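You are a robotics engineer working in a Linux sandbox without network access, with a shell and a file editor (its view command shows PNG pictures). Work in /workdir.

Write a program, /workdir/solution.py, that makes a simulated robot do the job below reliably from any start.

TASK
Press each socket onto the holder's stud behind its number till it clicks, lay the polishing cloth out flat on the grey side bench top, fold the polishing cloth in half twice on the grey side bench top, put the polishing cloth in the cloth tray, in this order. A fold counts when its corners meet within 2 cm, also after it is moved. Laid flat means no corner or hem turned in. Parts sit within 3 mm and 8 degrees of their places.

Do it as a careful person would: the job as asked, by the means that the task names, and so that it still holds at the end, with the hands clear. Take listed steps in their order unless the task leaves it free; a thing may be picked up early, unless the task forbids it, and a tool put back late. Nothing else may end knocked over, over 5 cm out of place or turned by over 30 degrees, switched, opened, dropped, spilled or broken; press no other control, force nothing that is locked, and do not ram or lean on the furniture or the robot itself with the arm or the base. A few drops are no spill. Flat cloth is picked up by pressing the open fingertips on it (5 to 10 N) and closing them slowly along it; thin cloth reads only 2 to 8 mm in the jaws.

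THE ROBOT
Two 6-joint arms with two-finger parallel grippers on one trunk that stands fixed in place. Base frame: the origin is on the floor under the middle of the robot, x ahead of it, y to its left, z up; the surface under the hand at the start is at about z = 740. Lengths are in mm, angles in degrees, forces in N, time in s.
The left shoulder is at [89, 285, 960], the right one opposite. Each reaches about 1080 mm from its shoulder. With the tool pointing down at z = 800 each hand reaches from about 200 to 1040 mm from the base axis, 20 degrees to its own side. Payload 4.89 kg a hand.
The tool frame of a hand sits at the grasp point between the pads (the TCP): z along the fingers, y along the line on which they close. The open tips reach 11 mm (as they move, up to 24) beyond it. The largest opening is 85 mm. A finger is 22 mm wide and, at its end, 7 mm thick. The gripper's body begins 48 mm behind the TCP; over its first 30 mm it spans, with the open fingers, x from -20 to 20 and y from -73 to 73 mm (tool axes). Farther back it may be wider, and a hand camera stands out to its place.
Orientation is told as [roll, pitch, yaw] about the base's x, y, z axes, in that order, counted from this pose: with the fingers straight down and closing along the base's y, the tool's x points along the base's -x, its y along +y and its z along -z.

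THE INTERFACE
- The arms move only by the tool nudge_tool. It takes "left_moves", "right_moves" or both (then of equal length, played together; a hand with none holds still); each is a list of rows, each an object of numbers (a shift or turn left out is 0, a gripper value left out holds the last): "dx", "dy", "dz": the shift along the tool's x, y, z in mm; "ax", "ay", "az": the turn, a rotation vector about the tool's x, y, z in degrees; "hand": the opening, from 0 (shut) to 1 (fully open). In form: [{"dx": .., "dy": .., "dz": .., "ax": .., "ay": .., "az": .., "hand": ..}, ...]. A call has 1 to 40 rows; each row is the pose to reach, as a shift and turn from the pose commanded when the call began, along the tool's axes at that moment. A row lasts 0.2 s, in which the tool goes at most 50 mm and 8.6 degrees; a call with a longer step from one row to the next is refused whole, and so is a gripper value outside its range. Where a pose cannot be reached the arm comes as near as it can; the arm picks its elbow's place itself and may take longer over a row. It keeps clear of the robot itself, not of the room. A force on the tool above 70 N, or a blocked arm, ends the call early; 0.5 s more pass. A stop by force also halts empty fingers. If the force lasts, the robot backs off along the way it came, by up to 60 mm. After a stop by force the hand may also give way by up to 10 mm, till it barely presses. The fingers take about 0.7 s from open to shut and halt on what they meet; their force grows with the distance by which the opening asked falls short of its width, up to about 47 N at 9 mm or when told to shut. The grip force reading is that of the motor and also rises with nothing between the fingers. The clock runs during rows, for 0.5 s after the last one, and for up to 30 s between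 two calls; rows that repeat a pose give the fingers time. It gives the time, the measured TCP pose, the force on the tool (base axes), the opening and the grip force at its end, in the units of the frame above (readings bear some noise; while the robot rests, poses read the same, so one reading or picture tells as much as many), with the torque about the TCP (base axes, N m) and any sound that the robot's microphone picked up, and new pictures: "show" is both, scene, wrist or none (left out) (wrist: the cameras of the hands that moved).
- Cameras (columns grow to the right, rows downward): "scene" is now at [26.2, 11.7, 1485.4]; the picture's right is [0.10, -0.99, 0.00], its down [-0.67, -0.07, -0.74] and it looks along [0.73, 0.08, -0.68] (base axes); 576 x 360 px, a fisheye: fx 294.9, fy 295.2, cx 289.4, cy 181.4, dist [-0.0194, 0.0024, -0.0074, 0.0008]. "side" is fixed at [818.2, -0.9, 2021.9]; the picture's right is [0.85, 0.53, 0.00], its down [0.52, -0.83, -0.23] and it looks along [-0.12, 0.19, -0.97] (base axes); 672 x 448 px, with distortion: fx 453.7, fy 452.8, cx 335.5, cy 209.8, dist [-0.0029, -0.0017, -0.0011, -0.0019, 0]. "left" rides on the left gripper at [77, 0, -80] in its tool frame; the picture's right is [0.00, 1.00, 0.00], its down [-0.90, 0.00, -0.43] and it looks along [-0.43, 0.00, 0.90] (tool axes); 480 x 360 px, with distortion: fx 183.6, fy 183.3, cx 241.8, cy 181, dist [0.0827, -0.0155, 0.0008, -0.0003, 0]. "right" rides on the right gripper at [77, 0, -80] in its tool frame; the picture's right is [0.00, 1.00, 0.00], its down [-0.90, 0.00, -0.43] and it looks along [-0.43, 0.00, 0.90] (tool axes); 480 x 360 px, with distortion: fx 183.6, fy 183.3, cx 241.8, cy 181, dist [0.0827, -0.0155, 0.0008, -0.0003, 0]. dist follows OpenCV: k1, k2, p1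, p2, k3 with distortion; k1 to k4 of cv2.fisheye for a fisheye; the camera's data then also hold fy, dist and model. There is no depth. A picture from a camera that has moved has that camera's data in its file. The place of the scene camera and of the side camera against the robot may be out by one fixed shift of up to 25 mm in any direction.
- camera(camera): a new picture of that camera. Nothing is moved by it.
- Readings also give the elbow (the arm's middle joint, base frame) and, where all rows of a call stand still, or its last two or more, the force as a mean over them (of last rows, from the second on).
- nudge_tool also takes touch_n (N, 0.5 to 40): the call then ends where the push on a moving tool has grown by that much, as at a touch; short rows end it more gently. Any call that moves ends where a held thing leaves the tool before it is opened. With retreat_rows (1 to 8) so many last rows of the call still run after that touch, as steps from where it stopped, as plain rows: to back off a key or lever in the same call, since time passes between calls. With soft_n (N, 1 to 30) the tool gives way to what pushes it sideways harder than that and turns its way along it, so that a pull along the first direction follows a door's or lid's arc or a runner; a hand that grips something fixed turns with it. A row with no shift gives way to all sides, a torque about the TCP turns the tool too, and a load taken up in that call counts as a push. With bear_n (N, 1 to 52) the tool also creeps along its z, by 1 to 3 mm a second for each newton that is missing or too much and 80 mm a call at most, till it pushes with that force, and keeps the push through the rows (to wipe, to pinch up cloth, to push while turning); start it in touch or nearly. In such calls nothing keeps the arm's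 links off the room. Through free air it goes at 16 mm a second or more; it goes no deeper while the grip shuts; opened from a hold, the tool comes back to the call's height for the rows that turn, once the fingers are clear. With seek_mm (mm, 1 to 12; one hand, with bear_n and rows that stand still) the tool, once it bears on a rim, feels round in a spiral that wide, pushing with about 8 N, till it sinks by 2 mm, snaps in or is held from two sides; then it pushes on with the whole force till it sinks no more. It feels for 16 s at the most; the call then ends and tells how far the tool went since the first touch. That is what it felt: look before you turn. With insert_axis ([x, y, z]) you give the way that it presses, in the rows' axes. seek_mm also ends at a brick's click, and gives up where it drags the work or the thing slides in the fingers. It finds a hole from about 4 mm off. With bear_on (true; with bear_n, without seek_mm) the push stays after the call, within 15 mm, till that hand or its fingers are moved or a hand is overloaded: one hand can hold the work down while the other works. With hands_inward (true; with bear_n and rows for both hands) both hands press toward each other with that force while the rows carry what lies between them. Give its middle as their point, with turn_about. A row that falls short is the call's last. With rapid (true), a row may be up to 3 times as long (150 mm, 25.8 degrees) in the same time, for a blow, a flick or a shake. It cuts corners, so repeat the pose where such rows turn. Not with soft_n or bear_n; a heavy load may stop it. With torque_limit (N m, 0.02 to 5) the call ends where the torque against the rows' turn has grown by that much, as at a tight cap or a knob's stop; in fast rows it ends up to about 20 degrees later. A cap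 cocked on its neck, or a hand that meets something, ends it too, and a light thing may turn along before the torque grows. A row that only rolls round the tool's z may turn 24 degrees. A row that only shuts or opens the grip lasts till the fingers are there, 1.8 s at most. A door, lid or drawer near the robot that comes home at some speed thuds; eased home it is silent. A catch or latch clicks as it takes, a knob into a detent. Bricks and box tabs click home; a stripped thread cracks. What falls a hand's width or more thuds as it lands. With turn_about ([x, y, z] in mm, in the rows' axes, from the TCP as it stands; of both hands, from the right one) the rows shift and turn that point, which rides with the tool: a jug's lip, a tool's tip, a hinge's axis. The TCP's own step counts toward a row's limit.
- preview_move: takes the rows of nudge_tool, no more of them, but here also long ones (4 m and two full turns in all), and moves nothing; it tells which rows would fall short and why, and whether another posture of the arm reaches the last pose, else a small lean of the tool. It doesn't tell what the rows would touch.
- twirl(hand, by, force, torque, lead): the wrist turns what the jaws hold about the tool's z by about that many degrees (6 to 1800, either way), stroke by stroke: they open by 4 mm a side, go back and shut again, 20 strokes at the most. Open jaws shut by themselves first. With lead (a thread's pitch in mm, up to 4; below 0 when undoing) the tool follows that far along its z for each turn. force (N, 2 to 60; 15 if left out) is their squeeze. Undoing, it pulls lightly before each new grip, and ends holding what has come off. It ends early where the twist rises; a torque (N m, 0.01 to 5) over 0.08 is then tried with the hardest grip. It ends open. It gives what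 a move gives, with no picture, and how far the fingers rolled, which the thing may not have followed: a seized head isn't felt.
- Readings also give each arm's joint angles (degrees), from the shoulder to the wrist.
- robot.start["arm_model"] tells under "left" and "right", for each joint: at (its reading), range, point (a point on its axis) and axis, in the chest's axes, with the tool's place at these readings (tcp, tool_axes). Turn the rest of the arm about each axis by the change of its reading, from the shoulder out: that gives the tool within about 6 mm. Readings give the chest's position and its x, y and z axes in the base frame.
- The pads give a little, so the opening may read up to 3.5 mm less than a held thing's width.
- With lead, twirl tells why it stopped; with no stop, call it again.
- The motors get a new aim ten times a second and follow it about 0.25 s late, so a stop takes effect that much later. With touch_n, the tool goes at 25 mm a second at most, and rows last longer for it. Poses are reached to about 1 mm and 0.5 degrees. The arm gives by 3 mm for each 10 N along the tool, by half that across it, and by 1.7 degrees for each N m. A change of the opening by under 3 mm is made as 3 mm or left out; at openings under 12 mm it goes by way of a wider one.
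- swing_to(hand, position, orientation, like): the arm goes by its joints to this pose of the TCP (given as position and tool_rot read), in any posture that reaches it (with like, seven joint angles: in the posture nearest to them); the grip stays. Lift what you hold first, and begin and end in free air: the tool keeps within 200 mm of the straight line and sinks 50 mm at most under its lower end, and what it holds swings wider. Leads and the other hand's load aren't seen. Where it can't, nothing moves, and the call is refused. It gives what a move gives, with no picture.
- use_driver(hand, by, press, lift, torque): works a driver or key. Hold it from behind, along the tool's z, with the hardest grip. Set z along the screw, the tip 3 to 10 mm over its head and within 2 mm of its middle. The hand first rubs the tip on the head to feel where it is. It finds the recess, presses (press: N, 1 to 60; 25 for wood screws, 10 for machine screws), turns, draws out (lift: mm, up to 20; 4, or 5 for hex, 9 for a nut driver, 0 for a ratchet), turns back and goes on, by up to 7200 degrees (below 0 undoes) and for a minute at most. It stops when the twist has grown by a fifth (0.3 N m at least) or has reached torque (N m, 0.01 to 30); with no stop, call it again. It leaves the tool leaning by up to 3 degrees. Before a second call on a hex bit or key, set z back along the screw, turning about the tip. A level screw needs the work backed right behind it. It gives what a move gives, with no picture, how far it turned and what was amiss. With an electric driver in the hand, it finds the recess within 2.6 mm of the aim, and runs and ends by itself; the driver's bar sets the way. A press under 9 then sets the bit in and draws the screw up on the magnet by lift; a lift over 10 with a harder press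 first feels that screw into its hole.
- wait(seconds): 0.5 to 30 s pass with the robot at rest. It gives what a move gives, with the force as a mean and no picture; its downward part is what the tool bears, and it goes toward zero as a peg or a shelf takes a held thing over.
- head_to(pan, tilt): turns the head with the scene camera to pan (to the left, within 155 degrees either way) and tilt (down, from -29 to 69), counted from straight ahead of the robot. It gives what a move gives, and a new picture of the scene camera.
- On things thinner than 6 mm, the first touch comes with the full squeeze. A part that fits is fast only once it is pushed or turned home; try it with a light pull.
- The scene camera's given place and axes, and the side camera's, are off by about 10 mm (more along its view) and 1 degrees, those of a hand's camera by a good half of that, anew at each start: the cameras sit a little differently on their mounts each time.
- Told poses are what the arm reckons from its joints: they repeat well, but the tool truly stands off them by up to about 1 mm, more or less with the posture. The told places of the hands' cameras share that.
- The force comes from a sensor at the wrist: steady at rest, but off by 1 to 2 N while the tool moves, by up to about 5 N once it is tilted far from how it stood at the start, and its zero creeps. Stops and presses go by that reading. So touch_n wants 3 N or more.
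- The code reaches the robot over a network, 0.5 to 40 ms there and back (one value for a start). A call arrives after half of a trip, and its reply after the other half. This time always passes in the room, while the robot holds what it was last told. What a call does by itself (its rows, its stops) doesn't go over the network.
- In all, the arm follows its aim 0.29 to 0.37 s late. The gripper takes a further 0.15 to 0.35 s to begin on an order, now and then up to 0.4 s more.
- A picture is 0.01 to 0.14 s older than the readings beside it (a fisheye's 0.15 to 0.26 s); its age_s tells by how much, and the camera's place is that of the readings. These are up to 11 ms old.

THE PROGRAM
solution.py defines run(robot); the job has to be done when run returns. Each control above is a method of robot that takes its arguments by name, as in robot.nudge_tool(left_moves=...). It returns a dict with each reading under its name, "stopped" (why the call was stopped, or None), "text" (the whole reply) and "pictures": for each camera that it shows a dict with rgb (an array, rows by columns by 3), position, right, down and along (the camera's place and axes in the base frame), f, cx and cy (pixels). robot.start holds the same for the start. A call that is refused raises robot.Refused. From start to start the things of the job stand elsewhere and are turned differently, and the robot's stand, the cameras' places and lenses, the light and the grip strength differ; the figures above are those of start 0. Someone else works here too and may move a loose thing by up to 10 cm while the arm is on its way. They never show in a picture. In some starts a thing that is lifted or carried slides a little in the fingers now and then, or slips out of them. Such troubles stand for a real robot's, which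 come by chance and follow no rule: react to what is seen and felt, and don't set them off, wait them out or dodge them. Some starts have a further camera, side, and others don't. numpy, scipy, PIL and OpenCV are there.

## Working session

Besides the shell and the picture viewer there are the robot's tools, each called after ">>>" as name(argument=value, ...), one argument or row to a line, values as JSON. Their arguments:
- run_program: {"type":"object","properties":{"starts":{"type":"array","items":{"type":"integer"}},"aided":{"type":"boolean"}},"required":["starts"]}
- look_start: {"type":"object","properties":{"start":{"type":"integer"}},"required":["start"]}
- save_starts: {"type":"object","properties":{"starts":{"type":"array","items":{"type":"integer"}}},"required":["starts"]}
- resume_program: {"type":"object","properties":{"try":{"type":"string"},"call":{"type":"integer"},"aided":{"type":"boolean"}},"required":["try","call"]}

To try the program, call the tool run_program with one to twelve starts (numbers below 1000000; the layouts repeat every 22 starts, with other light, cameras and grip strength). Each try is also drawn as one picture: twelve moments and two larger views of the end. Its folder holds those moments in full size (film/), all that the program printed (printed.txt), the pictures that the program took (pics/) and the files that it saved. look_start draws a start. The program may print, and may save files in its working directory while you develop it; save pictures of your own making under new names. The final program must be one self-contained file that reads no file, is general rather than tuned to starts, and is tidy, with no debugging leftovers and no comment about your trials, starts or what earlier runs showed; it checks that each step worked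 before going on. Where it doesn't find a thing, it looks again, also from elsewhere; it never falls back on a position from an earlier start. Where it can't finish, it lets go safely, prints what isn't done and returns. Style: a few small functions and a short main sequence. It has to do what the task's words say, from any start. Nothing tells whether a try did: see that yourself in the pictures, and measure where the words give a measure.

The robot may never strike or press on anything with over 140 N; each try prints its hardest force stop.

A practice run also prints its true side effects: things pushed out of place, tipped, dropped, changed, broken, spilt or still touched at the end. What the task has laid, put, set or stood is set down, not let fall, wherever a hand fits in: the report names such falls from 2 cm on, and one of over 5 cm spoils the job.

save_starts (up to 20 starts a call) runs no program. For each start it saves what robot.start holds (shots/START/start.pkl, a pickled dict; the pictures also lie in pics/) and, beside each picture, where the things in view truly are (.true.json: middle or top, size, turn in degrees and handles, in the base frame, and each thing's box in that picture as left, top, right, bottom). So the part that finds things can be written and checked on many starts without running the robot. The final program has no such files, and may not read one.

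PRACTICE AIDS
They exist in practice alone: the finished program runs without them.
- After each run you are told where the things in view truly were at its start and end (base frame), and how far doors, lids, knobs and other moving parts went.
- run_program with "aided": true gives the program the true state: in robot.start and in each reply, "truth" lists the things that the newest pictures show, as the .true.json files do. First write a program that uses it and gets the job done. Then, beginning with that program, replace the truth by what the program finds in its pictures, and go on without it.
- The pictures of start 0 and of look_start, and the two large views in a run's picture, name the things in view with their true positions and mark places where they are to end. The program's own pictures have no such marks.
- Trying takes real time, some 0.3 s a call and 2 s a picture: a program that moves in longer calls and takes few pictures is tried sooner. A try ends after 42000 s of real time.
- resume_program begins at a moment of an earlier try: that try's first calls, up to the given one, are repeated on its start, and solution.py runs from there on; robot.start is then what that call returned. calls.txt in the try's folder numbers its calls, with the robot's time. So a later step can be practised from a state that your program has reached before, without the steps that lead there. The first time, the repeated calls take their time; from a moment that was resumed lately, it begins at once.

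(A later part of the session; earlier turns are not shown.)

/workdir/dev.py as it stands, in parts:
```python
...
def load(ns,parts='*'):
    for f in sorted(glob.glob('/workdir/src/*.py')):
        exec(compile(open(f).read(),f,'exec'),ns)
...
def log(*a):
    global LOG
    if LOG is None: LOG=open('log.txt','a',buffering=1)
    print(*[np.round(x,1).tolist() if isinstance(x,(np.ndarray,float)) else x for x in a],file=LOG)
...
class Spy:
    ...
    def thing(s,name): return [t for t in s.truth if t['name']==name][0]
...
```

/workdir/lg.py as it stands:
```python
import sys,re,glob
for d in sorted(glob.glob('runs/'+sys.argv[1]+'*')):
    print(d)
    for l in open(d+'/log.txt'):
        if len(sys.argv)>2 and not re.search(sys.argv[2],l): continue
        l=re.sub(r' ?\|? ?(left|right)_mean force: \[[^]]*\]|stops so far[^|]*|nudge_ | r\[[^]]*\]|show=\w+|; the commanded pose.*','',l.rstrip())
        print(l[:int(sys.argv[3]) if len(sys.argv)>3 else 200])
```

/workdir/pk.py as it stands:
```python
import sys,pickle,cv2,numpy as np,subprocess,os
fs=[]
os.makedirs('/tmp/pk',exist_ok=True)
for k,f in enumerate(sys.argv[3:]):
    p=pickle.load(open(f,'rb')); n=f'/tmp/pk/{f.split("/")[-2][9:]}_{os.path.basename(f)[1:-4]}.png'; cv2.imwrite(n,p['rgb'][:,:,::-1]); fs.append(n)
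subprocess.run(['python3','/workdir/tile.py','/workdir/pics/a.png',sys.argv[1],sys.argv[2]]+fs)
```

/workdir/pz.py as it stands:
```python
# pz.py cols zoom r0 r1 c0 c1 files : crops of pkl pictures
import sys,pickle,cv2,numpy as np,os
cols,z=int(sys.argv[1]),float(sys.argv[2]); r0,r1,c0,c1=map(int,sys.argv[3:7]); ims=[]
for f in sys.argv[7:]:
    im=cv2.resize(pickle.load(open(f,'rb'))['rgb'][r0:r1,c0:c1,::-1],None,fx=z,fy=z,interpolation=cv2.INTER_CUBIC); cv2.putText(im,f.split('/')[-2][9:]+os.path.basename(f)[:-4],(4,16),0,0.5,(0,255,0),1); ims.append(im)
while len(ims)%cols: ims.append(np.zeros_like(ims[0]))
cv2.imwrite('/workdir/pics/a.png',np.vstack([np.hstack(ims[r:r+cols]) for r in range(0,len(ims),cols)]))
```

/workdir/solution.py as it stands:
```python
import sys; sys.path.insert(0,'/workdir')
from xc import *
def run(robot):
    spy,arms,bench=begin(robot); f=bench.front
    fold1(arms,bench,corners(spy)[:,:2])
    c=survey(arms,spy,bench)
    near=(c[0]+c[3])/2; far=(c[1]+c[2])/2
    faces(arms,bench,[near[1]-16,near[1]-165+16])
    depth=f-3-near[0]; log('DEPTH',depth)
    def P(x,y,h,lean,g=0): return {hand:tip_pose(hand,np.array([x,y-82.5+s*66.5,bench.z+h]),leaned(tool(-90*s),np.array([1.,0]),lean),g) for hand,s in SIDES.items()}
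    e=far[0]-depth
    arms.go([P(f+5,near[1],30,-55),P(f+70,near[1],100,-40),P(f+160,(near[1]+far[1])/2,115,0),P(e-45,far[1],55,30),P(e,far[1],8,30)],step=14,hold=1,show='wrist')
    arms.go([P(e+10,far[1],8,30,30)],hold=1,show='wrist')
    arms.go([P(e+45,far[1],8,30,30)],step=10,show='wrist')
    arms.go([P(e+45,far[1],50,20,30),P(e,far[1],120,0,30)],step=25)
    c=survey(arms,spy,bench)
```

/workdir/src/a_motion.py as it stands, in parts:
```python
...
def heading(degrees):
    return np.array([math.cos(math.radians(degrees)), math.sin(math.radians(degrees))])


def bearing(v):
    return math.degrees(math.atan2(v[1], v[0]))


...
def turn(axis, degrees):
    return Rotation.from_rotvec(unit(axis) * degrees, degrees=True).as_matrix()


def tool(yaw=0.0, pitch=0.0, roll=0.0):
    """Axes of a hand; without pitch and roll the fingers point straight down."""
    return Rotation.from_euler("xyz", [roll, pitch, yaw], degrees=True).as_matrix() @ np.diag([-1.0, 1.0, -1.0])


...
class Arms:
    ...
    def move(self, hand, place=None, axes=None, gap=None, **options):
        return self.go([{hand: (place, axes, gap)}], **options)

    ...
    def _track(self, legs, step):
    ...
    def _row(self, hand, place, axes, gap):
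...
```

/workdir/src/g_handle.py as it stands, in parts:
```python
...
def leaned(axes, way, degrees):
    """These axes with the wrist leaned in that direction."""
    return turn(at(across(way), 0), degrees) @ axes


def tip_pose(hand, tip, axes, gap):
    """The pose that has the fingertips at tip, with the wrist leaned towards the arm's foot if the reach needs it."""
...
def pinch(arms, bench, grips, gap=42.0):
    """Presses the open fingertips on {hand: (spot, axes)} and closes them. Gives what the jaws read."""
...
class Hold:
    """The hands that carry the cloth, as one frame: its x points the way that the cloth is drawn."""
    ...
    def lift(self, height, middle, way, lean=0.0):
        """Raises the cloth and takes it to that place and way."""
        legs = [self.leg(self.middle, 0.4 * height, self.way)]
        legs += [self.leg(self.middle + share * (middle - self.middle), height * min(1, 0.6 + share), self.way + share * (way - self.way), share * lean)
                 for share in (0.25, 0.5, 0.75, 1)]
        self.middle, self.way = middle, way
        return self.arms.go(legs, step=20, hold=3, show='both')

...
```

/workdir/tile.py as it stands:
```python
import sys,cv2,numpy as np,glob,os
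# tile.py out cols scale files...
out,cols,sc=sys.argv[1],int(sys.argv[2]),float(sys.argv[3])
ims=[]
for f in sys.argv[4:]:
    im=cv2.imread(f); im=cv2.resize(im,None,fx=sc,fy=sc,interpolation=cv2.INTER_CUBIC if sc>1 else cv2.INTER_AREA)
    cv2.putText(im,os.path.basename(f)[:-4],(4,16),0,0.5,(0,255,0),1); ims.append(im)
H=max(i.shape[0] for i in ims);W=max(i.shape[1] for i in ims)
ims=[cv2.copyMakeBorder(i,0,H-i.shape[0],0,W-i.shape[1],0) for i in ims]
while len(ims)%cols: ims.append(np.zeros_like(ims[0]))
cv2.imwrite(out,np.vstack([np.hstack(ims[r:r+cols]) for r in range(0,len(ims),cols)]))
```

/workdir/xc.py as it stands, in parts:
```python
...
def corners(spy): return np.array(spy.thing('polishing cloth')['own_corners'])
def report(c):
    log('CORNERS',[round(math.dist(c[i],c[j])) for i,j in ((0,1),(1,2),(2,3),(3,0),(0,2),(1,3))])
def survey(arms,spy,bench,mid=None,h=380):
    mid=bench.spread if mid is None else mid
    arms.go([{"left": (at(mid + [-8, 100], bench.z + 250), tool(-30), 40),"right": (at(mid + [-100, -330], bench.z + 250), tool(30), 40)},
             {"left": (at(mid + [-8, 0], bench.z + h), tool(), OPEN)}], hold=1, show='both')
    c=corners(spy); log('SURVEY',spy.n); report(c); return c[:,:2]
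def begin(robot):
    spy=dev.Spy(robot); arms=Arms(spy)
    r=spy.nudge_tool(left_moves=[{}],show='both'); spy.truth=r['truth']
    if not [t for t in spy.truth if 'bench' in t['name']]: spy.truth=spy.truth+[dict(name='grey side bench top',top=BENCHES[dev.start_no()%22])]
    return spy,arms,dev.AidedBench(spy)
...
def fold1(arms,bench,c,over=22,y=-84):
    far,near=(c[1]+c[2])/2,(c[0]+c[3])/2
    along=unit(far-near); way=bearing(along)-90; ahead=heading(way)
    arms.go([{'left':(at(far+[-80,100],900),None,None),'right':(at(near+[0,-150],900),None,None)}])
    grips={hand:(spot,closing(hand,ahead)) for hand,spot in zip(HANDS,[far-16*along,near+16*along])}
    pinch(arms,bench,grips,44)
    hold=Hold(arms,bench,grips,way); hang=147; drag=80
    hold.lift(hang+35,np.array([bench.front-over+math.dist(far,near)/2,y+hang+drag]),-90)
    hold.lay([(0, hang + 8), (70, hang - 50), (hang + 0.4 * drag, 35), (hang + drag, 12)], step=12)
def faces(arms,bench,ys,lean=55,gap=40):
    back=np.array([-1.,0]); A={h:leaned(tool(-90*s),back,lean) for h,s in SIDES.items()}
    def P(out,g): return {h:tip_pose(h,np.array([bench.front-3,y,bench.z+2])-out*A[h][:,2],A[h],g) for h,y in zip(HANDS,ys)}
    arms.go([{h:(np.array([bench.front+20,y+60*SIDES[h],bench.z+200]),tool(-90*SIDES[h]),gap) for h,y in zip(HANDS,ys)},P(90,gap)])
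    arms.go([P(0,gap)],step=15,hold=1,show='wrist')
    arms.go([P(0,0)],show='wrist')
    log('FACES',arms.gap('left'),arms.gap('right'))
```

```bash
cd /workdir && python3 lg.py 025 'CORNERS|PINCH|CLOTH|SURVEY|reach|stopp|lean|FACES|DEPTH' 190; d=runs/025_start4; ls $d/*_left.pkl | tr '\n' ' '; python3 pk.py 3 1 $d/p011_left.pkl $d/p013_left.pkl $d/p014_left.pkl $d/p015_left.pkl $d/p016_left.pkl $d/p019_left.pkl
```

```text
runs/025_start4
    CLOTH [[551, 211, 741], [879, 205, 755], [893, -119, 741], [564, -124, 741]] 1.0 755.0
    CLOTH [[551, 193, 741], [881, 185, 754], [891, -104, 741], [561, -103, 741]] 0.9 762.0
PINCH [2.3, 2.7]
    CLOTH [[511, 140, 763], [837, 163, 776], [843, 130, 764], [519, 141, 765]] 0.1 932.0
    CLOTH [[515, 63, 729], [837, 60, 755], [847, 64, 746], [545, 6, 741]] 0.5 763.0
    CLOTH [[515, 53, 729], [837, 53, 755], [847, 58, 747], [545, -3, 741]] 0.5 755.0
SURVEY 11
CORNERS [323, 14, 308, 65, 333, 298]
    CLOTH [[508, 58, 750], [836, 53, 755], [846, 58, 747], [546, -3, 741]] 0.5 762.0
FACES 3.5 0.8
DEPTH 2.5
#15  t=229.3 (9s) L[520.2,8.5,782.9] F[-1.8,0.0,-2.0] g3.1/36 R[519.8,-124.4,777.0] F[-0.1,1.2,-0.9] g0.0/30  stopped in row 3 (right hand): the held thing left the tool
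    CLOTH [[515, 59, 778], [836, 53, 755], [846, 58, 747], [551, -2, 759]] 0.5 786.0
    CLOTH [[827, 70, 807], [944, 20, 760], [940, 32, 741], [826, 32, 753]] 0.2 807.0
    CLOTH [[899, 82, 799], [952, 23, 756], [938, 36, 743], [859, 33, 752]] 0.2 799.0
    CLOTH [[873, 113, 767], [951, 23, 757], [937, 35, 743], [839, 58, 753]] 0.3 780.0
SURVEY 19
CORNERS [120, 23, 101, 66, 104, 117]
runs/025_start4/p001_left.pkl runs/025_start4/p006_left.pkl runs/025_start4/p007_left.pkl runs/025_start4/p008_left.pkl runs/025_start4/p009_left.pkl runs/025_start4/p011_left.pkl runs/025_start4/p013_left.pkl runs/025_start4/p014_left.pkl runs/025_start4/p015_left.pkl runs/025_start4/p016_left.pkl runs/025_start4/p017_left.pkl runs/025_start4/p019_left.pkl 
```

View /workdir/pics/a.png

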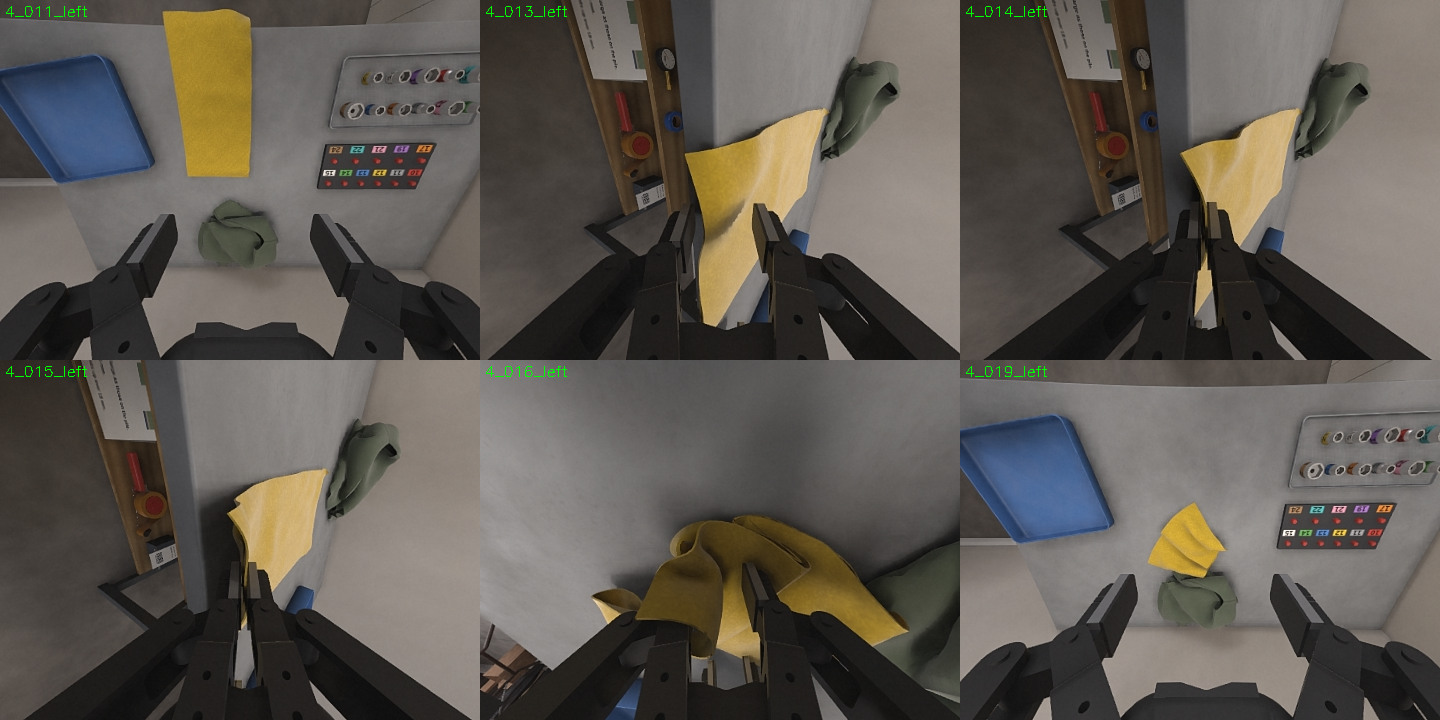

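```bash
cd /workdir && python3 - <<'E'
s=open('xc.py').read()
a=s.index("    hold.lift(hang+35,np.array([bench.front-over"); b=s.index("def faces")
s=s[:a]+'''    hold.lift(hang+35,np.array([bench.front+14+math.dist(far,near)/2,y+hang+drag]),-90)
    arms.go([hold.leg(hold.middle+heading(-90)*d,h,-90) for d,h in [(0, hang + 8), (70, hang - 50), (hang + 0.4 * drag, 35), (hang + drag-15, 12)]],step=12,show='both')
    hold.middle=hold.middle+[-14-over,0]
    hold.lay([(hang+drag,10)],step=8)
'''+s[b:]
open('xc.py','w').write(s)
s=open('solution.py').read()
s=s.replace("    arms.go([P(f+5,","    assert arms.go([P(f+5,").replace("    near=(c[0]+c[3])/2;","    assert math.dist(c[0],c[3])<20\n    near=(c[0]+c[3])/2;")
open('solution.py','w').write(s)
E
```

```text
(no output)
```

>>> resume_program(
  try="025_start4",
  call=67,
  aided=true,
)

```text
start 4: the program ran to its end; ended at 245 s after 20 calls; force stops 0; side effects: none; picture: runs/026_start4/film.png
truly, at the start (base frame, mm): ten millimetre socket middle [620.0, 449.0, 763.0], turned -90.0 degrees; eleven millimetre socket middle [680.0, 425.0, 763.0], turned -53.0 degrees; twelve millimetre socket middle [620.0, 303.0, 763.0], turned -16.0 degrees; thirteen millimetre socket middle [680.0, 328.0, 763.0], turned 21.0 degrees; fourteen millimetre socket middle [680.0, 522.0, 763.0], turned 58.0 degrees; fifteen millimetre socket middle [620.0, 352.0, 763.0], turned 95.0 degrees; seventeen millimetre socket middle [680.0, 376.0, 763.0], turned 132.0 degrees; nineteen millimetre socket middle [620.0, 400.0, 763.0], turned 169.0 degrees; twenty-one millimetre socket middle [680.0, 473.0, 763.0], turned -154.0 degrees; twenty-two millimetre socket middle [620.0, 497.0, 763.0], turned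 -117.0 degrees; twenty-four millimetre socket middle [680.0, 279.0, 763.0], turned -80.0 degrees; polishing cloth middle [750.0, 8.0, 760.0], its own corners [[759.0, 138.0, 741.0], [740.0, 18.0, 741.0], [692.0, -115.0, 741.0], [739.0, -96.0, 752.0]], 20% lying open; grey side bench top top [863.0, 95.0, 740.0], turned -90.0 degrees; cloth tray inside top [718.0, -279.0, 744.0], turned -80.0 degrees; draining pan middle [650.0, 400.0, 746.0], turned -90.0 degrees; socket holder middle [820.0, 375.0, 751.0], turned -90.0 degrees
truly, at the end (base frame, mm): ten millimetre socket middle [620.0, 449.0, 763.0], turned -90.0 degrees; eleven millimetre socket middle [680.0, 425.0, 763.0], turned -53.0 degrees; twelve millimetre socket middle [620.0, 303.0, 763.0], turned -16.0 degrees; thirteen millimetre socket middle [680.0, 328.0, 763.0], turned 21.0 degrees; fourteen millimetre socket middle [680.0, 522.0, 763.0], turned 58.0 degrees; fifteen millimetre socket middle [620.0, 352.0, 763.0], turned 95.0 degrees; seventeen millimetre socket middle [680.0, 376.0, 763.0], turned 132.0 degrees; nineteen millimetre socket middle [620.0, 400.0, 763.0], turned 169.0 degrees; twenty-one millimetre socket middle [680.0, 473.0, 763.0], turned -154.0 degrees; twenty-two millimetre socket middle [620.0, 497.0, 763.0], turned -117.0 degrees; twenty-four millimetre socket middle [680.0, 279.0, 763.0], turned -80.0 degrees; polishing cloth middle [798.0, -35.0, 745.0], its own corners [[872.0, 55.0, 763.0], [864.0, 61.0, 752.0], [871.0, 62.0, 744.0], [742.0, -83.0, 756.0]], 27% lying open; grey side bench top top [863.0, 95.0, 740.0], turned -90.0 degrees; cloth tray inside top [717.0, -318.0, 744.0], turned -80.0 degrees; cloth tray middle [717.0, -318.0, 757.0], turned -80.0 degrees
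```

```bash
cd /workdir && python3 lg.py 026 'CORNERS|PINCH|CLOTH|SURVEY|reach|stopp|lean|FACES|DEPTH' 190; d=runs/026_start4; python3 pk.py 3 1 $d/p012_left.pkl $d/p014_left.pkl $d/p015_right.pkl $d/p016_left.pkl $d/p017_left.pkl $d/p020_left.pkl
```

```text
runs/026_start4
    CLOTH [[551, 211, 741], [879, 205, 755], [893, -119, 741], [564, -124, 741]] 1.0 755.0
    CLOTH [[551, 193, 741], [881, 184, 754], [891, -105, 741], [562, -104, 741]] 0.9 760.0
PINCH [2.7, 2.7]
    CLOTH [[547, 142, 764], [873, 165, 776], [879, 132, 765], [555, 143, 765]] 0.1 932.0
    CLOTH [[543, 83, 742], [874, 75, 756], [883, 79, 747], [548, 78, 741]] 0.5 764.0
    CLOTH [[511, 68, 738], [841, 58, 756], [851, 62, 748], [516, 63, 738]] 0.5 762.0
    CLOTH [[509, 59, 734], [838, 52, 756], [847, 56, 748], [514, 55, 735]] 0.5 756.0
SURVEY 12
CORNERS [330, 13, 333, 6, 338, 325]
    CLOTH [[522, 59, 726], [838, 52, 756], [847, 56, 748], [523, 55, 726]] 0.5 756.0
    CLOTH [[531, 59, 744], [831, 56, 756], [843, 59, 748], [520, 53, 728]] 0.5 756.0
FACES 2.3 3.1
DEPTH 21.0
    CLOTH [[821, 57, 747], [833, 57, 753], [847, 60, 744], [700, -65, 757]] 0.3 775.0
    CLOTH [[831, 48, 772], [852, 60, 749], [859, 60, 741], [711, -67, 756]] 0.3 775.0
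    CLOTH [[868, 55, 764], [864, 61, 752], [871, 62, 744], [742, -83, 756]] 0.3 775.0
    CLOTH [[872, 55, 763], [864, 61, 752], [871, 62, 744], [742, -83, 756]] 0.3 775.0
SURVEY 20
CORNERS [15, 11, 194, 190, 20, 189]
```

View /workdir/pics/a.png

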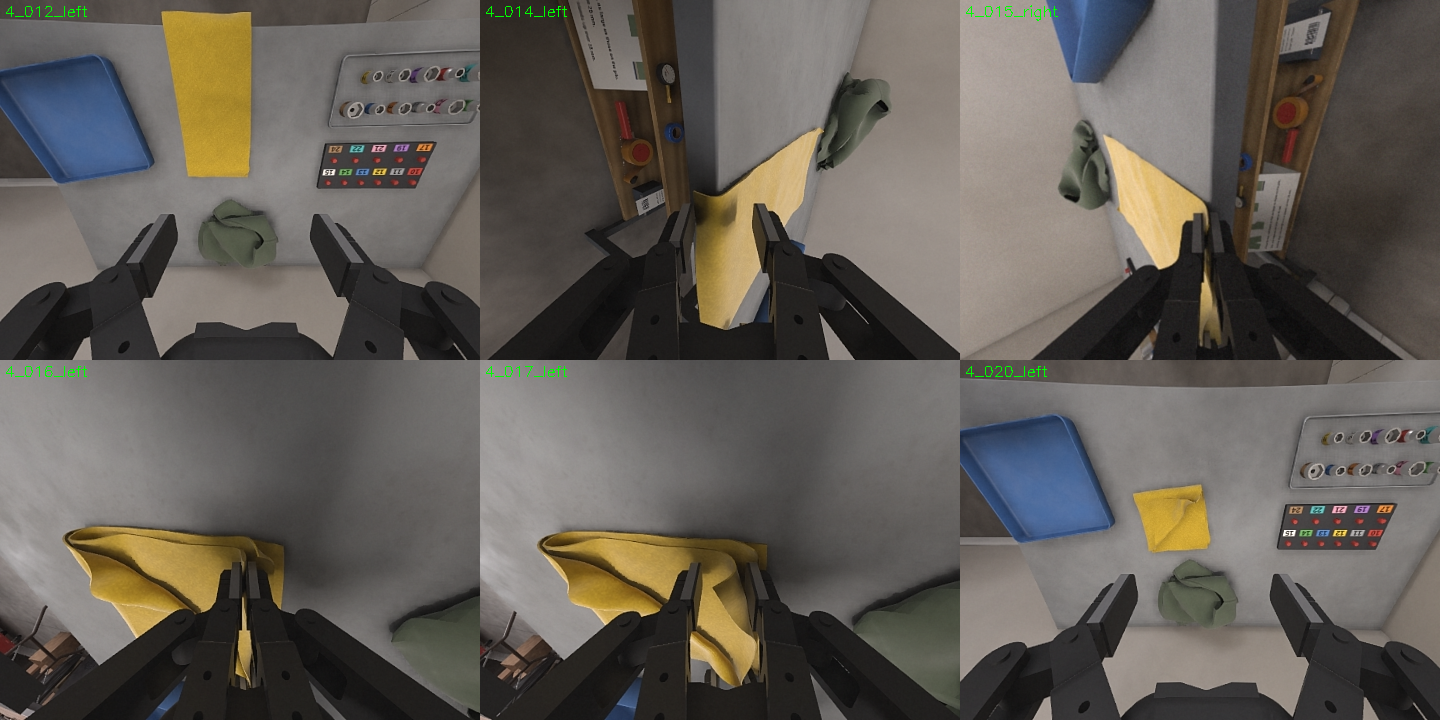

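```bash
cd /workdir && python3 - <<'E'
s=open('xc.py').read()
s=s[:s.index("def faces")]+'''def faces(arms,bench,ys,lean=65,gap=56):
    back=np.array([-1.,0]); A={h:leaned(tool(-90*s),back,lean) for h,s in SIDES.items()}
    def P(x,z,g): return {h:tip_pose(h,np.array([bench.front+x,y,bench.z+z]),A[h],g) for h,y in zip(HANDS,ys)}
    arms.go([{h:(np.array([bench.front,y+60*SIDES[h],bench.z+200]),tool(-90*SIDES[h]),gap) for h,y in zip(HANDS,ys)},P(-45,60,gap),P(-45,-8,gap)])
    arms.go([P(6,-8,gap)],step=15,hold=1,show='wrist')
    arms.go([P(1,0,36),P(-2,2,20),P(-3,2,0)],hold=2,show='wrist')
    log('FACES',arms.gap('left'),arms.gap('right'))
'''
open('xc.py','w').write(s)
E
cat > solution.py <<'E'
import sys; sys.path.insert(0,'/workdir')
from xc import *
def run(robot):
    spy,arms,bench=begin(robot); f=bench.front
    c=corners(spy)[:,:2]
    near=(c[0]+c[3])/2; far=(c[1]+c[2])/2
    faces(arms,bench,[near[1]-16,near[1]-165+16])
    depth=335-(far[0]-f+3); log('DEPTH',depth)
    def P(x,y,h,lean,g=0): return {hand:tip_pose(hand,np.array([x,y-82.5+s*66.5,bench.z+h]),leaned(tool(-90*s),np.array([1.,0]),lean),g) for hand,s in SIDES.items()}
    e=far[0]-depth
    assert arms.go([P(f+5,near[1],30,-60),P(f+70,near[1],100,-40),P(f+160,(near[1]+far[1])/2,115,0),P(e-45,far[1],55,30),P(e,far[1],12,30)],step=14,hold=1,show='wrist')
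    arms.go([P(e+13,far[1],12,30,30)],hold=1,show='wrist')
    arms.go([P(e+25,far[1],40,30,30),P(e,far[1],120,0,30)],step=15,show='wrist')
    c=survey(arms,spy,bench)
E
```

```text
(no output)
```

>>> resume_program(
  try="026_start4",
  call=79,
  aided=true,
)

```text
start 4: the program ran to its end; ended at 243 s after 8 calls; force stops 0; side effects: none; picture: runs/027_start4/film.png
truly, at the start (base frame, mm): ten millimetre socket middle [620.0, 449.0, 763.0], turned -90.0 degrees; eleven millimetre socket middle [680.0, 425.0, 763.0], turned -53.0 degrees; twelve millimetre socket middle [620.0, 303.0, 763.0], turned -16.0 degrees; thirteen millimetre socket middle [680.0, 328.0, 763.0], turned 21.0 degrees; fourteen millimetre socket middle [680.0, 522.0, 763.0], turned 58.0 degrees; fifteen millimetre socket middle [620.0, 352.0, 763.0], turned 95.0 degrees; seventeen millimetre socket middle [680.0, 376.0, 763.0], turned 132.0 degrees; nineteen millimetre socket middle [620.0, 400.0, 763.0], turned 169.0 degrees; twenty-one millimetre socket middle [680.0, 473.0, 763.0], turned -154.0 degrees; twenty-two millimetre socket middle [620.0, 497.0, 763.0], turned -117.0 degrees; twenty-four millimetre socket middle [680.0, 279.0, 763.0], turned -80.0 degrees; polishing cloth middle [750.0, 8.0, 760.0], its own corners [[759.0, 138.0, 741.0], [740.0, 18.0, 741.0], [692.0, -115.0, 741.0], [739.0, -96.0, 752.0]], 20% lying open; grey side bench top top [863.0, 95.0, 740.0], turned -90.0 degrees; cloth tray inside top [718.0, -279.0, 744.0], turned -80.0 degrees; draining pan middle [650.0, 400.0, 746.0], turned -90.0 degrees; socket holder middle [820.0, 375.0, 751.0], turned -90.0 degrees
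truly, at the end (base frame, mm): ten millimetre socket middle [620.0, 449.0, 763.0], turned -90.0 degrees; eleven millimetre socket middle [680.0, 425.0, 763.0], turned -53.0 degrees; twelve millimetre socket middle [620.0, 303.0, 763.0], turned -16.0 degrees; thirteen millimetre socket middle [680.0, 328.0, 763.0], turned 21.0 degrees; fourteen millimetre socket middle [680.0, 522.0, 763.0], turned 58.0 degrees; fifteen millimetre socket middle [620.0, 352.0, 763.0], turned 95.0 degrees; seventeen millimetre socket middle [680.0, 376.0, 763.0], turned 132.0 degrees; nineteen millimetre socket middle [620.0, 400.0, 763.0], turned 169.0 degrees; twenty-one millimetre socket middle [680.0, 473.0, 763.0], turned -154.0 degrees; twenty-two millimetre socket middle [620.0, 497.0, 763.0], turned -117.0 degrees; twenty-four millimetre socket middle [680.0, 279.0, 763.0], turned -80.0 degrees; polishing cloth middle [768.0, -9.0, 747.0], its own corners [[857.0, 48.0, 763.0], [869.0, 53.0, 753.0], [871.0, 52.0, 745.0], [843.0, 51.0, 749.0]], 27% lying open; grey side bench top top [863.0, 95.0, 740.0], turned -90.0 degrees; cloth tray inside top [717.0, -318.0, 744.0], turned -80.0 degrees; cloth tray middle [717.0, -318.0, 757.0], turned -80.0 degrees
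```

```bash
cd /workdir && python3 lg.py 027 'CORNERS|PINCH|CLOTH|SURVEY|reach|stopp|lean|FACES|DEPTH' 190; d=runs/027_start4; python3 pk.py 3 1 $d/p003_left.pkl $d/p004_left.pkl $d/p005_left.pkl $d/p006_left.pkl $d/p007_left.pkl $d/p008_left.pkl
```

```text
runs/027_start4
    CLOTH [[509, 59, 734], [838, 52, 756], [847, 56, 748], [514, 55, 735]] 0.5 756.0
#2  t=226.5 (5s) L[472.3,38.8,774.6] F[-2.2,0.6,-2.1] g56.6/0 R[472.6,-93.5,811.0] F[0.1,1.2,-0.7] g56.6/0 right hand out of reach, approached as far as the arm can: row 22 (row 22: the arm 
#3  t=227.5 (2s) L[484.1,39.2,767.2] F[-2.2,0.6,-2.1] g56.6/0 R[485.6,-92.9,793.1] F[-0.2,1.0,-0.7] g56.6/0  left hand out of reach, approached as far as the arm can: row 2 (row 2: the arm w
#4  t=229.0 (5s) L[500.1,39.6,758.3] F[-2.6,1.1,-2.1] g36.3/0 R[486.3,-92.9,793.0] F[-0.6,1.2,-1.0] g36.3/0  right hand out of reach, approached as far as the arm can: row 1 (row 1: the arm 
    CLOTH [[512, 59, 734], [838, 52, 756], [847, 56, 748], [514, 55, 734]] 0.5 756.0
FACES 36.3 36.3
DEPTH 25.0
    CLOTH [[824, 50, 770], [846, 50, 755], [857, 54, 747], [820, 49, 759]] 0.3 775.0
    CLOTH [[832, 53, 763], [855, 52, 749], [858, 53, 745], [829, 51, 750]] 0.3 774.0
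    CLOTH [[857, 48, 763], [869, 53, 753], [871, 52, 745], [843, 51, 749]] 0.3 773.0
SURVEY 8
CORNERS [16, 8, 28, 20, 23, 26]
```

View /workdir/pics/a.png

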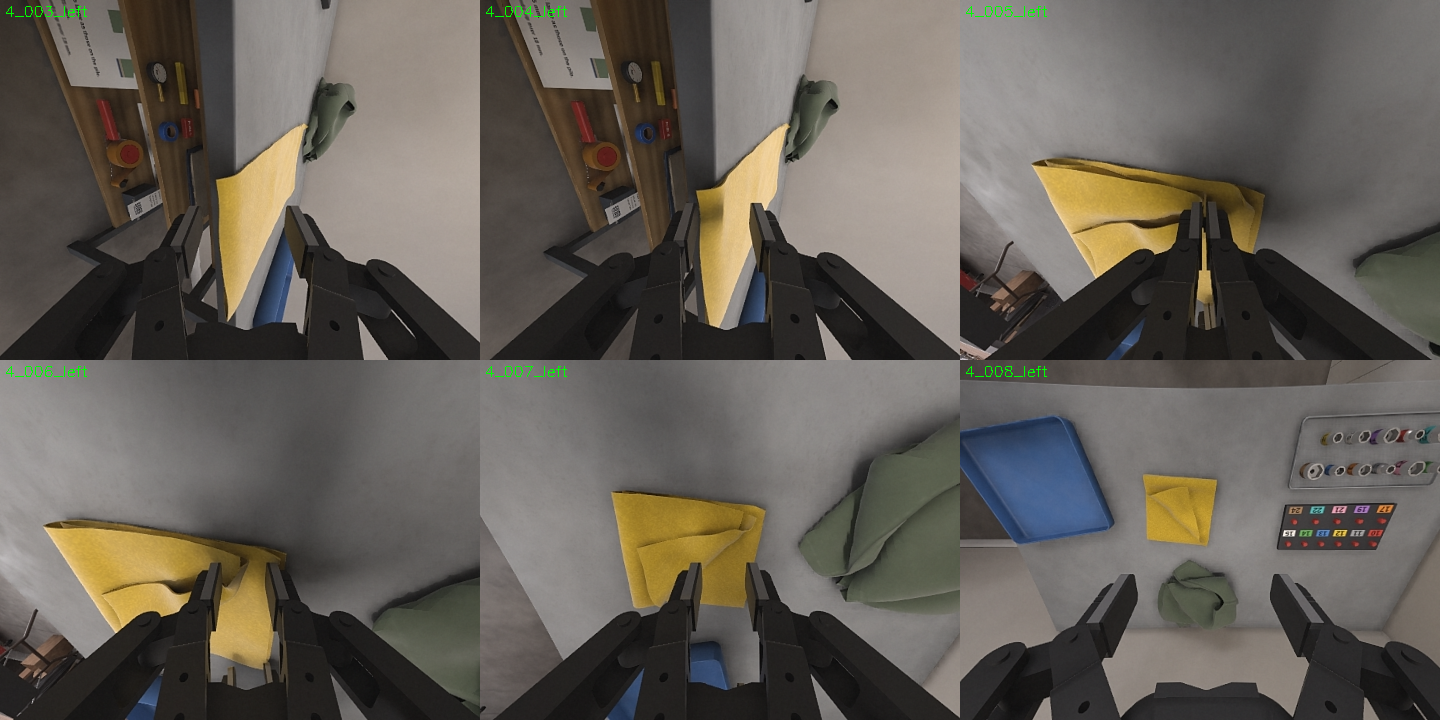

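```bash
cd /workdir && grep -E '^#(2|3|4|5|6|7) ' runs/027_start4/log.txt | cut -c1-520; python3 - <<'E'
import pickle
for n in ('003','005'):
    p=pickle.load(open(f'/workdir/runs/027_start4/p{n}_left.pkl','rb'))['reading']
    print({k:v for k,v in p.items() if 'joint' in k or 'elbow' in k})
import glob
s=pickle.load(open(glob.glob('/workdir/shots/4/start.pkl')[0],'rb'))
for j in s['arm_model']['left'].items(): print(str(j)[:900])
E
```

```text
#2 nudge_  t=226.5 (5s) L[472.3,38.8,774.6] r[65,0,-90] F[-2.2,0.6,-2.1] g56.6/0 R[472.6,-93.5,811.0] r[-64,0,90] F[0.1,1.2,-0.7] g56.6/0 right hand out of reach, approached as far as the arm can: row 22 (row 22: the arm would meet the robot's body; short by 36.0 mm and 1.0 degrees)
#3 nudge_  t=227.5 (2s) L[484.1,39.2,767.2] r[65,0,-90] F[-2.2,0.6,-2.1] g56.6/0 R[485.6,-92.9,793.1] r[-64,0,90] F[-0.2,1.0,-0.7] g56.6/0 show=wrist left hand out of reach, approached as far as the arm can: row 2 (row 2: the arm would meet the other arm; short by 7.0 mm and 0.0 degrees) | right hand out of reach, approached as far as the arm can: row 2 (row 2: the arm would meet the other arm; short by 8.0 mm and 0.0 degrees)
#4 nudge_  t=229.0 (5s) L[500.1,39.6,758.3] r[65,0,-90] F[-2.6,1.1,-2.1] g36.3/0 R[486.3,-92.9,793.0] r[-64,0,90] F[-0.6,1.2,-1.0] g36.3/0 show=wrist right hand out of reach, approached as far as the arm can: row 1 (row 1: the arm would meet the other arm; short by 26.0 mm and 0.0 degrees)
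#5 nudge_  t=236.2 (48s) L[824.3,41.4,776.6] r[-16,-7,-91] F[-1.4,0.9,5.8] g2.3/36 R[825.7,-97.9,773.8] r[21,-4,90] F[-1.0,-0.4,-0.2] g0.0/30 show=wrist 
#6 nudge_  t=237.4 (10s) L[836.0,41.2,773.3] r[-14,-8,-91] F[0.5,0.5,-0.2] g30.4/0 R[837.4,-98.4,773.5] r[17,-6,90] F[-0.7,-0.7,0.3] g30.0/0 show=wrist 
#7 nudge_  t=239.9 (12s) L[818.6,38.9,881.5] r[0,0,-90] F[0.2,0.6,-0.8] g30.4/0 R[817.6,-96.3,881.6] r[0,0,90] F[0.2,-0.3,0.0] g30.0/0 show=wrist 
{'left_joint angles': [43.7, 59.0, 0.0, 122.0, 237.8, 128.8, -67.2], 'left_elbow': [319.1, 162.9, 1179.1], 'right_joint angles': [37.2, 55.2, 0.0, 130.4, 244.6, 122.7, -72.0], 'right_elbow': [334.1, -202.9, 1202.0], "left joints allow a turn about the tool's z of": [100.0, -240.0], "right joints allow a turn about the tool's z of": [240.0, -100.0]}
{'left_joint angles': [14.3, 73.0, 0.0, 24.7, 83.7, 79.6, -78.8], 'left_elbow': [452.1, 313.1, 1084.0], 'right_joint angles': [11.3, 75.3, 0.0, 19.7, 75.2, 82.5, -80.8], 'right_elbow': [461.8, -333.1, 1067.9], "left joints allow a turn about the tool's z of": [90.0, -250.0], "right joints allow a turn about the tool's z of": [250.0, -90.0]}
('at', [-8.4, 11.7, 0.01, 100.3, 111.91, 89.97, -8.44])
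('range', [[-170.0, 170.0], [-95.0, 112.0], [0.0, 0.0], [2.0, 164.0], [-66.0, 273.0], [-170.0, 170.0], [-175.0, 175.0]])
('point', [[60.0, 420.0, 0.0], [80.2, 283.5, 0.0], [80.2, 283.5, 0.0], [146.3, 425.7, 416.2], [505.8, 478.8, 269.3], [524.4, 353.1, 269.3], [623.2, 367.7, 169.2]])
('axis', [[0.0, 0.0, -1.0], [-0.1461, 0.9893, 0.0], [0.0, 0.0, 0.0], [-0.1461, 0.9893, 0.0], [0.1461, -0.9893, 0.0], [0.9893, 0.1461, -0.0016], [0.0015, 0.0007, 1.0]])
('slides', [False, False, False, False, False, False, False])
('tcp', [622.9, 367.5, 27.1])
('tool_axes', [[-1.0, 0.0008, 0.0015], [0.0008, 1.0, -0.0007], [-0.0015, -0.0007, -1.0]])
```

```bash
cd /workdir && cat > solution.py <<'E'
import sys; sys.path.insert(0,'/workdir')
from xc import *
def run(robot):
    spy,arms,bench=begin(robot); f=bench.front
    c=corners(spy)[:,:2]
    arms.go([{'left':([700,300,1000],tool(),None)}])
    p=np.array([c[2,0]-140,c[2,1]-80])
    def P(x,h): return {'right':tip_pose('right',np.array([x,p[1],740+h]),tool(),80)}
    arms.go([P(p[0],100),P(p[0],18)],step=30)
    arms.go([{'right':(None,None,None)}],hold=6,bear_n=6,show='wrist')
    for k in range(2):
        arms.move('right',arms.aim['right'][0]+[-90,0,0],step=10,bear_n=6,show='wrist'); report(corners(spy))
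    arms.move('right',arms.aim['right'][0]+[0,0,100],show='wrist'); report(corners(spy))
    arms.go([{h:([520,150*s,1000],tool(-90*s),40) for h,s in SIDES.items()}])
    for front in (435,535,585):
      for lean,roll in ((55,0),(55,25),(55,40),(65,25),(65,40),(45,25)):
        legs=[]
        for x,z in ((-30,100),(-40,-8),(0,-8)):
            leg={}
            for h,s in SIDES.items():
                A=leaned(tool(-90*s),np.array([-1.,0]),lean); A=A@turn([0,1,0],-roll)
                leg[h]=tip_pose(h,np.array([front+x,66*s,740+z]),A,50)
                if front==435 and x==0: log(h,A[:,2]*100)
            legs.append(leg)
        tr=arms._track(legs,100)
        r=robot.preview_move(**{h+'_moves':[arms._row(h,*q[h]) for q in tr] for h in HANDS})
        log('PREVIEW',front,lean,roll,r['text'][:200].replace('\n',' '))
E
```

```text
(no output)
```

>>> resume_program(
  try="027_start4",
  call=87,
  aided=true,
)

```text
start 4: the program ran to its end; ended at 261 s after 26 calls; force stops 0; side effects: none; picture: runs/028_start4/film.png
truly, at the start (base frame, mm): ten millimetre socket middle [620.0, 449.0, 763.0], turned -90.0 degrees; eleven millimetre socket middle [680.0, 425.0, 763.0], turned -53.0 degrees; twelve millimetre socket middle [620.0, 303.0, 763.0], turned -16.0 degrees; thirteen millimetre socket middle [680.0, 328.0, 763.0], turned 21.0 degrees; fourteen millimetre socket middle [680.0, 522.0, 763.0], turned 58.0 degrees; fifteen millimetre socket middle [620.0, 352.0, 763.0], turned 95.0 degrees; seventeen millimetre socket middle [680.0, 376.0, 763.0], turned 132.0 degrees; nineteen millimetre socket middle [620.0, 400.0, 763.0], turned 169.0 degrees; twenty-one millimetre socket middle [680.0, 473.0, 763.0], turned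 -154.0 degrees; twenty-two millimetre socket middle [620.0, 497.0, 763.0], turned -117.0 degrees; twenty-four millimetre socket middle [680.0, 279.0, 763.0], turned -80.0 degrees; polishing cloth middle [750.0, 8.0, 760.0], its own corners [[759.0, 138.0, 741.0], [740.0, 18.0, 741.0], [692.0, -115.0, 741.0], [739.0, -96.0, 752.0]], 20% lying open; grey side bench top top [863.0, 95.0, 740.0], turned -90.0 degrees; cloth tray inside top [718.0, -279.0, 744.0], turned -80.0 degrees; draining pan middle [650.0, 400.0, 746.0], turned -90.0 degrees; socket holder middle [820.0, 375.0, 751.0], turned -90.0 degrees
truly, at the end (base frame, mm): ten millimetre socket middle [620.0, 449.0, 763.0], turned -90.0 degrees; eleven millimetre socket middle [680.0, 425.0, 763.0], turned -53.0 degrees; twelve millimetre socket middle [620.0, 303.0, 763.0], turned -16.0 degrees; thirteen millimetre socket middle [680.0, 328.0, 763.0], turned 21.0 degrees; fourteen millimetre socket middle [680.0, 522.0, 763.0], turned 58.0 degrees; fifteen millimetre socket middle [620.0, 352.0, 763.0], turned 95.0 degrees; seventeen millimetre socket middle [680.0, 376.0, 763.0], turned 132.0 degrees; nineteen millimetre socket middle [620.0, 400.0, 763.0], turned 169.0 degrees; twenty-one millimetre socket middle [680.0, 473.0, 763.0], turned -154.0 degrees; twenty-two millimetre socket middle [620.0, 497.0, 763.0], turned -117.0 degrees; twenty-four millimetre socket middle [680.0, 279.0, 763.0], turned -80.0 degrees; polishing cloth middle [589.0, -10.0, 745.0], its own corners [[679.0, 47.0, 763.0], [690.0, 53.0, 753.0], [692.0, 52.0, 746.0], [664.0, 50.0, 748.0]], 27% lying open; grey side bench top top [863.0, 95.0, 740.0], turned -90.0 degrees; cloth tray inside top [717.0, -318.0, 744.0],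 turned -80.0 degrees; cloth tray middle [717.0, -318.0, 757.0], turned -80.0 degrees; draining pan middle [650.0, 400.0, 746.0], turned -90.0 degrees
```

```bash
cd /workdir && python3 lg.py 028 '.' 190 | grep -v '^right' | awk '!/^left/ || c++<2'; d=runs/028_start4; python3 pk.py 3 1 $d/p004_right.pkl $d/p006_right.pkl $d/p007_right.pkl
```

```text
runs/028_start4
#1  t=244.0 (2s) L[718.0,40.8,1119.4] F[0.9,-0.1,-0.3] g85.0/0 
    CLOTH [[857, 48, 763], [869, 53, 753], [871, 52, 745], [843, 51, 749]] 0.3 773.0
#2  t=246.1 (2s) L[699.9,300.0,998.9] F[0.1,0.5,0.2] g85.0/0
#3  t=249.5 (5s) R[732.7,-29.0,770.0] F[0.2,0.0,0.0] g80.0/0
#4  t=251.6 (13s) R[733.1,-28.6,757.7] F[-0.7,-0.2,5.5] g80.3/2 bear_n=6 
    CLOTH [[857, 48, 763], [869, 53, 753], [871, 53, 746], [843, 51, 749]] 0.3 770.0
#5  t=254.0 (22s) R[644.4,-29.1,757.3] F[2.6,-0.1,6.5] g80.7/3 bear_n=6 
    CLOTH [[768, 47, 763], [781, 52, 754], [783, 52, 746], [755, 50, 749]] 0.3 769.0
CORNERS [17, 8, 28, 19, 23, 27]
#6  t=256.5 (20s) R[554.3,-28.7,757.0] F[2.3,-0.1,7.0] g80.7/2 bear_n=6 
    CLOTH [[678, 48, 763], [691, 53, 754], [693, 52, 746], [665, 50, 749]] 0.3 769.0
CORNERS [17, 8, 28, 19, 23, 27]
#7  t=257.7 (6s) R[552.7,-29.3,855.0] F[0.1,0.0,0.0] g80.0/0 
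    CLOTH [[679, 47, 763], [690, 53, 753], [692, 52, 746], [664, 50, 748]] 0.3 769.0
CORNERS [16, 7, 28, 21, 22, 27]
#8  t=260.8 (3s) L[520.6,149.2,999.0] F[-0.2,1.0,-0.3] g40.2/0 R[519.5,-150.7,997.6] F[0.3,0.2,-0.5] g40.2/0
left [81.9, 0.0, -57.4]
PREVIEW 435 55 0 left hand would fall short: row 9, 10 (row 9: the arm would meet the robot's body; short by 49.0 mm and 0.0 degrees; no clear posture reaches the last pose from here; it doe
left [74.2, -42.3, -52.0]
PREVIEW 435 55 25 left hand would fall short: row 9, 10, 11 (row 9: the arm would meet the robot's body; short by 29.0 mm and 0.0 degrees; no clear posture reaches the last pose from here; i
PREVIEW 435 55 40 left hand would fall short: row 10, 11, 12 (row 10: the arm would meet the robot's body; short by 38.0 mm and 0.0 degrees; another posture of the arm reaches the last pose)
PREVIEW 435 65 25 left hand would fall short: row 9, 10, 11, 12 (row 9: the arm would meet the robot's body; short by 9.0 mm and 3.0 degrees; another posture of the arm reaches the last pose
PREVIEW 435 65 40 left hand would fall short: row 10, 11, 12, 13 (row 10: joint 4 at its end (1 is at the shoulder); short by 9.0 mm and 3.0 degrees; another posture of the arm reaches the l
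PREVIEW 435 45 25 left hand would fall short: row 9, 10 (row 9: the arm would meet the robot's body; short by 41.0 mm and 0.0 degrees; no clear posture reaches the last pose from here; it do
PREVIEW 535 55 0 every row is in reach
PREVIEW 535 55 25 every row is in reach
PREVIEW 535 55 40 every row is in reach
PREVIEW 535 65 25 every row is in reach
PREVIEW 535 65 40 every row is in reach
PREVIEW 535 45 25 every row is in reach
PREVIEW 585 55 0 every row is in reach
PREVIEW 585 55 25 every row is in reach
PREVIEW 585 55 40 every row is in reach
PREVIEW 585 65 25 every row is in reach
PREVIEW 585 65 40 every row is in reach
PREVIEW 585 45 25 every row is in reach
```

View /workdir/pics/a.png

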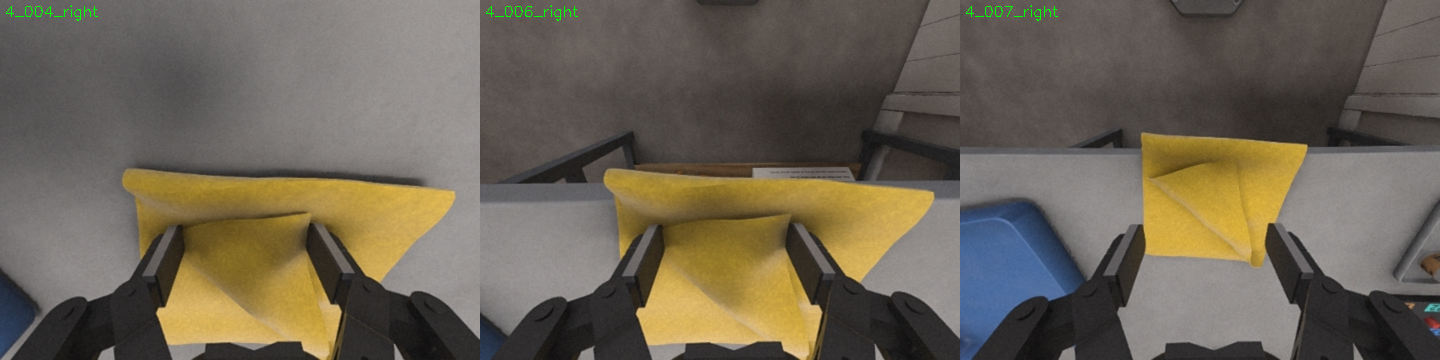

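```bash
cd /workdir && cat >> xc.py <<'E'
def fold2(arms,spy,bench,shift=0,gap=85,insets=(14,18),lean=35):
    c=corners(spy)[:,:2]
    far,near=(c[1]+c[2])/2,(c[0]+c[3])/2; yaw=bearing(far-near); side=1 if spy.thing('polishing cloth')['centre'][1]>far[1] else -1
    o=(far+near)/2+shift*heading(yaw); k=o+heading(yaw+90)*side*165; inw=heading(yaw+90)*side
    spots=[k-inw*insets[0],o+inw*insets[1]][::side]
    arms.go([{h:(at(p+[0,60*SIDES[h]],950),tool(-90*SIDES[h]),gap) for h,p in zip(HANDS,spots)}])
    grips={h:(p,tool(yaw-90*SIDES[h])) for h,p in zip(HANDS,spots)}
    pinch(arms,bench,grips,gap)
    hold=Hold(arms,bench,grips,yaw+180); hang=(338-gap)/2; drag=70
    hold.lift(hang+35,np.array([bench.front+50+hang+drag,hold.middle[1]]),180)
    hold.lay([(0, hang + 8), (60, hang - 45), (hang + 0.4 * drag, 35), (hang + drag, 14)],lean, step=12)
E
cat > solution.py <<'E'
import sys; sys.path.insert(0,'/workdir')
from xc import *
def run(robot):
    spy,arms,bench=begin(robot)
    fold2(arms,spy,bench)
    c=survey(arms,spy,bench)
E
cat > show2.sh <<'E'
python3 lg.py $1 'CORNERS|PINCH|CLOTH|reach|stopp|lean|FACES|DEPTH' 190; d=$(ls -d runs/$1*); python3 pz.py 3 1.4 60 300 100 400 $d/p006_right.pkl $d/p007_right.pkl $d/p008_right.pkl $d/p009_right.pkl $d/p009_left.pkl $d/p011_left.pkl
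E
```

```text
(no output)
```

>>> resume_program(
  try="022_start4",
  call=77,
  aided=true,
)

```text
start 4: the program ran to its end; ended at 254 s after 11 calls; force stops 0; side effects: none; picture: runs/029_start4/film.png
truly, at the start (base frame, mm): ten millimetre socket middle [620.0, 449.0, 763.0], turned -90.0 degrees; eleven millimetre socket middle [680.0, 425.0, 763.0], turned -53.0 degrees; twelve millimetre socket middle [620.0, 303.0, 763.0], turned -16.0 degrees; thirteen millimetre socket middle [680.0, 328.0, 763.0], turned 21.0 degrees; fourteen millimetre socket middle [680.0, 522.0, 763.0], turned 58.0 degrees; fifteen millimetre socket middle [620.0, 352.0, 763.0], turned 95.0 degrees; seventeen millimetre socket middle [680.0, 376.0, 763.0], turned 132.0 degrees; nineteen millimetre socket middle [620.0, 400.0, 763.0], turned 169.0 degrees; twenty-one millimetre socket middle [680.0, 473.0, 763.0], turned -154.0 degrees; twenty-two millimetre socket middle [620.0, 497.0, 763.0], turned -117.0 degrees; twenty-four millimetre socket middle [680.0, 279.0, 763.0], turned -80.0 degrees; polishing cloth middle [750.0, 8.0, 760.0], its own corners [[759.0, 138.0, 741.0], [740.0, 18.0, 741.0], [692.0, -115.0, 741.0], [739.0, -96.0, 752.0]], 20% lying open; grey side bench top top [863.0, 95.0, 740.0], turned -90.0 degrees; cloth tray inside top [718.0, -279.0, 744.0], turned -80.0 degrees; draining pan middle [650.0, 400.0, 746.0], turned -90.0 degrees; socket holder middle [820.0, 375.0, 751.0], turned -90.0 degrees
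truly, at the end (base frame, mm): ten millimetre socket middle [620.0, 449.0, 763.0], turned -90.0 degrees; eleven millimetre socket middle [680.0, 425.0, 763.0], turned -53.0 degrees; twelve millimetre socket middle [620.0, 303.0, 763.0], turned -16.0 degrees; thirteen millimetre socket middle [680.0, 328.0, 763.0], turned 21.0 degrees; fourteen millimetre socket middle [680.0, 522.0, 763.0], turned 58.0 degrees; fifteen millimetre socket middle [620.0, 352.0, 763.0], turned 95.0 degrees; seventeen millimetre socket middle [680.0, 376.0, 763.0], turned 132.0 degrees; nineteen millimetre socket middle [620.0, 400.0, 763.0], turned 169.0 degrees; twenty-one millimetre socket middle [680.0, 473.0, 763.0], turned -154.0 degrees; twenty-two millimetre socket middle [620.0, 497.0, 763.0], turned -117.0 degrees; twenty-four millimetre socket middle [680.0, 279.0, 763.0], turned -80.0 degrees; polishing cloth middle [635.0, 94.0, 745.0], its own corners [[723.0, 25.0, 741.0], [723.0, 32.0, 743.0], [704.0, 4.0, 742.0], [702.0, 14.0, 743.0]], 28% lying open; grey side bench top top [863.0, 95.0, 740.0], turned -90.0 degrees; cloth tray inside top [717.0, -318.0, 744.0], turned -80.0 degrees; cloth tray middle [717.0, -318.0, 757.0], turned -80.0 degrees
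```

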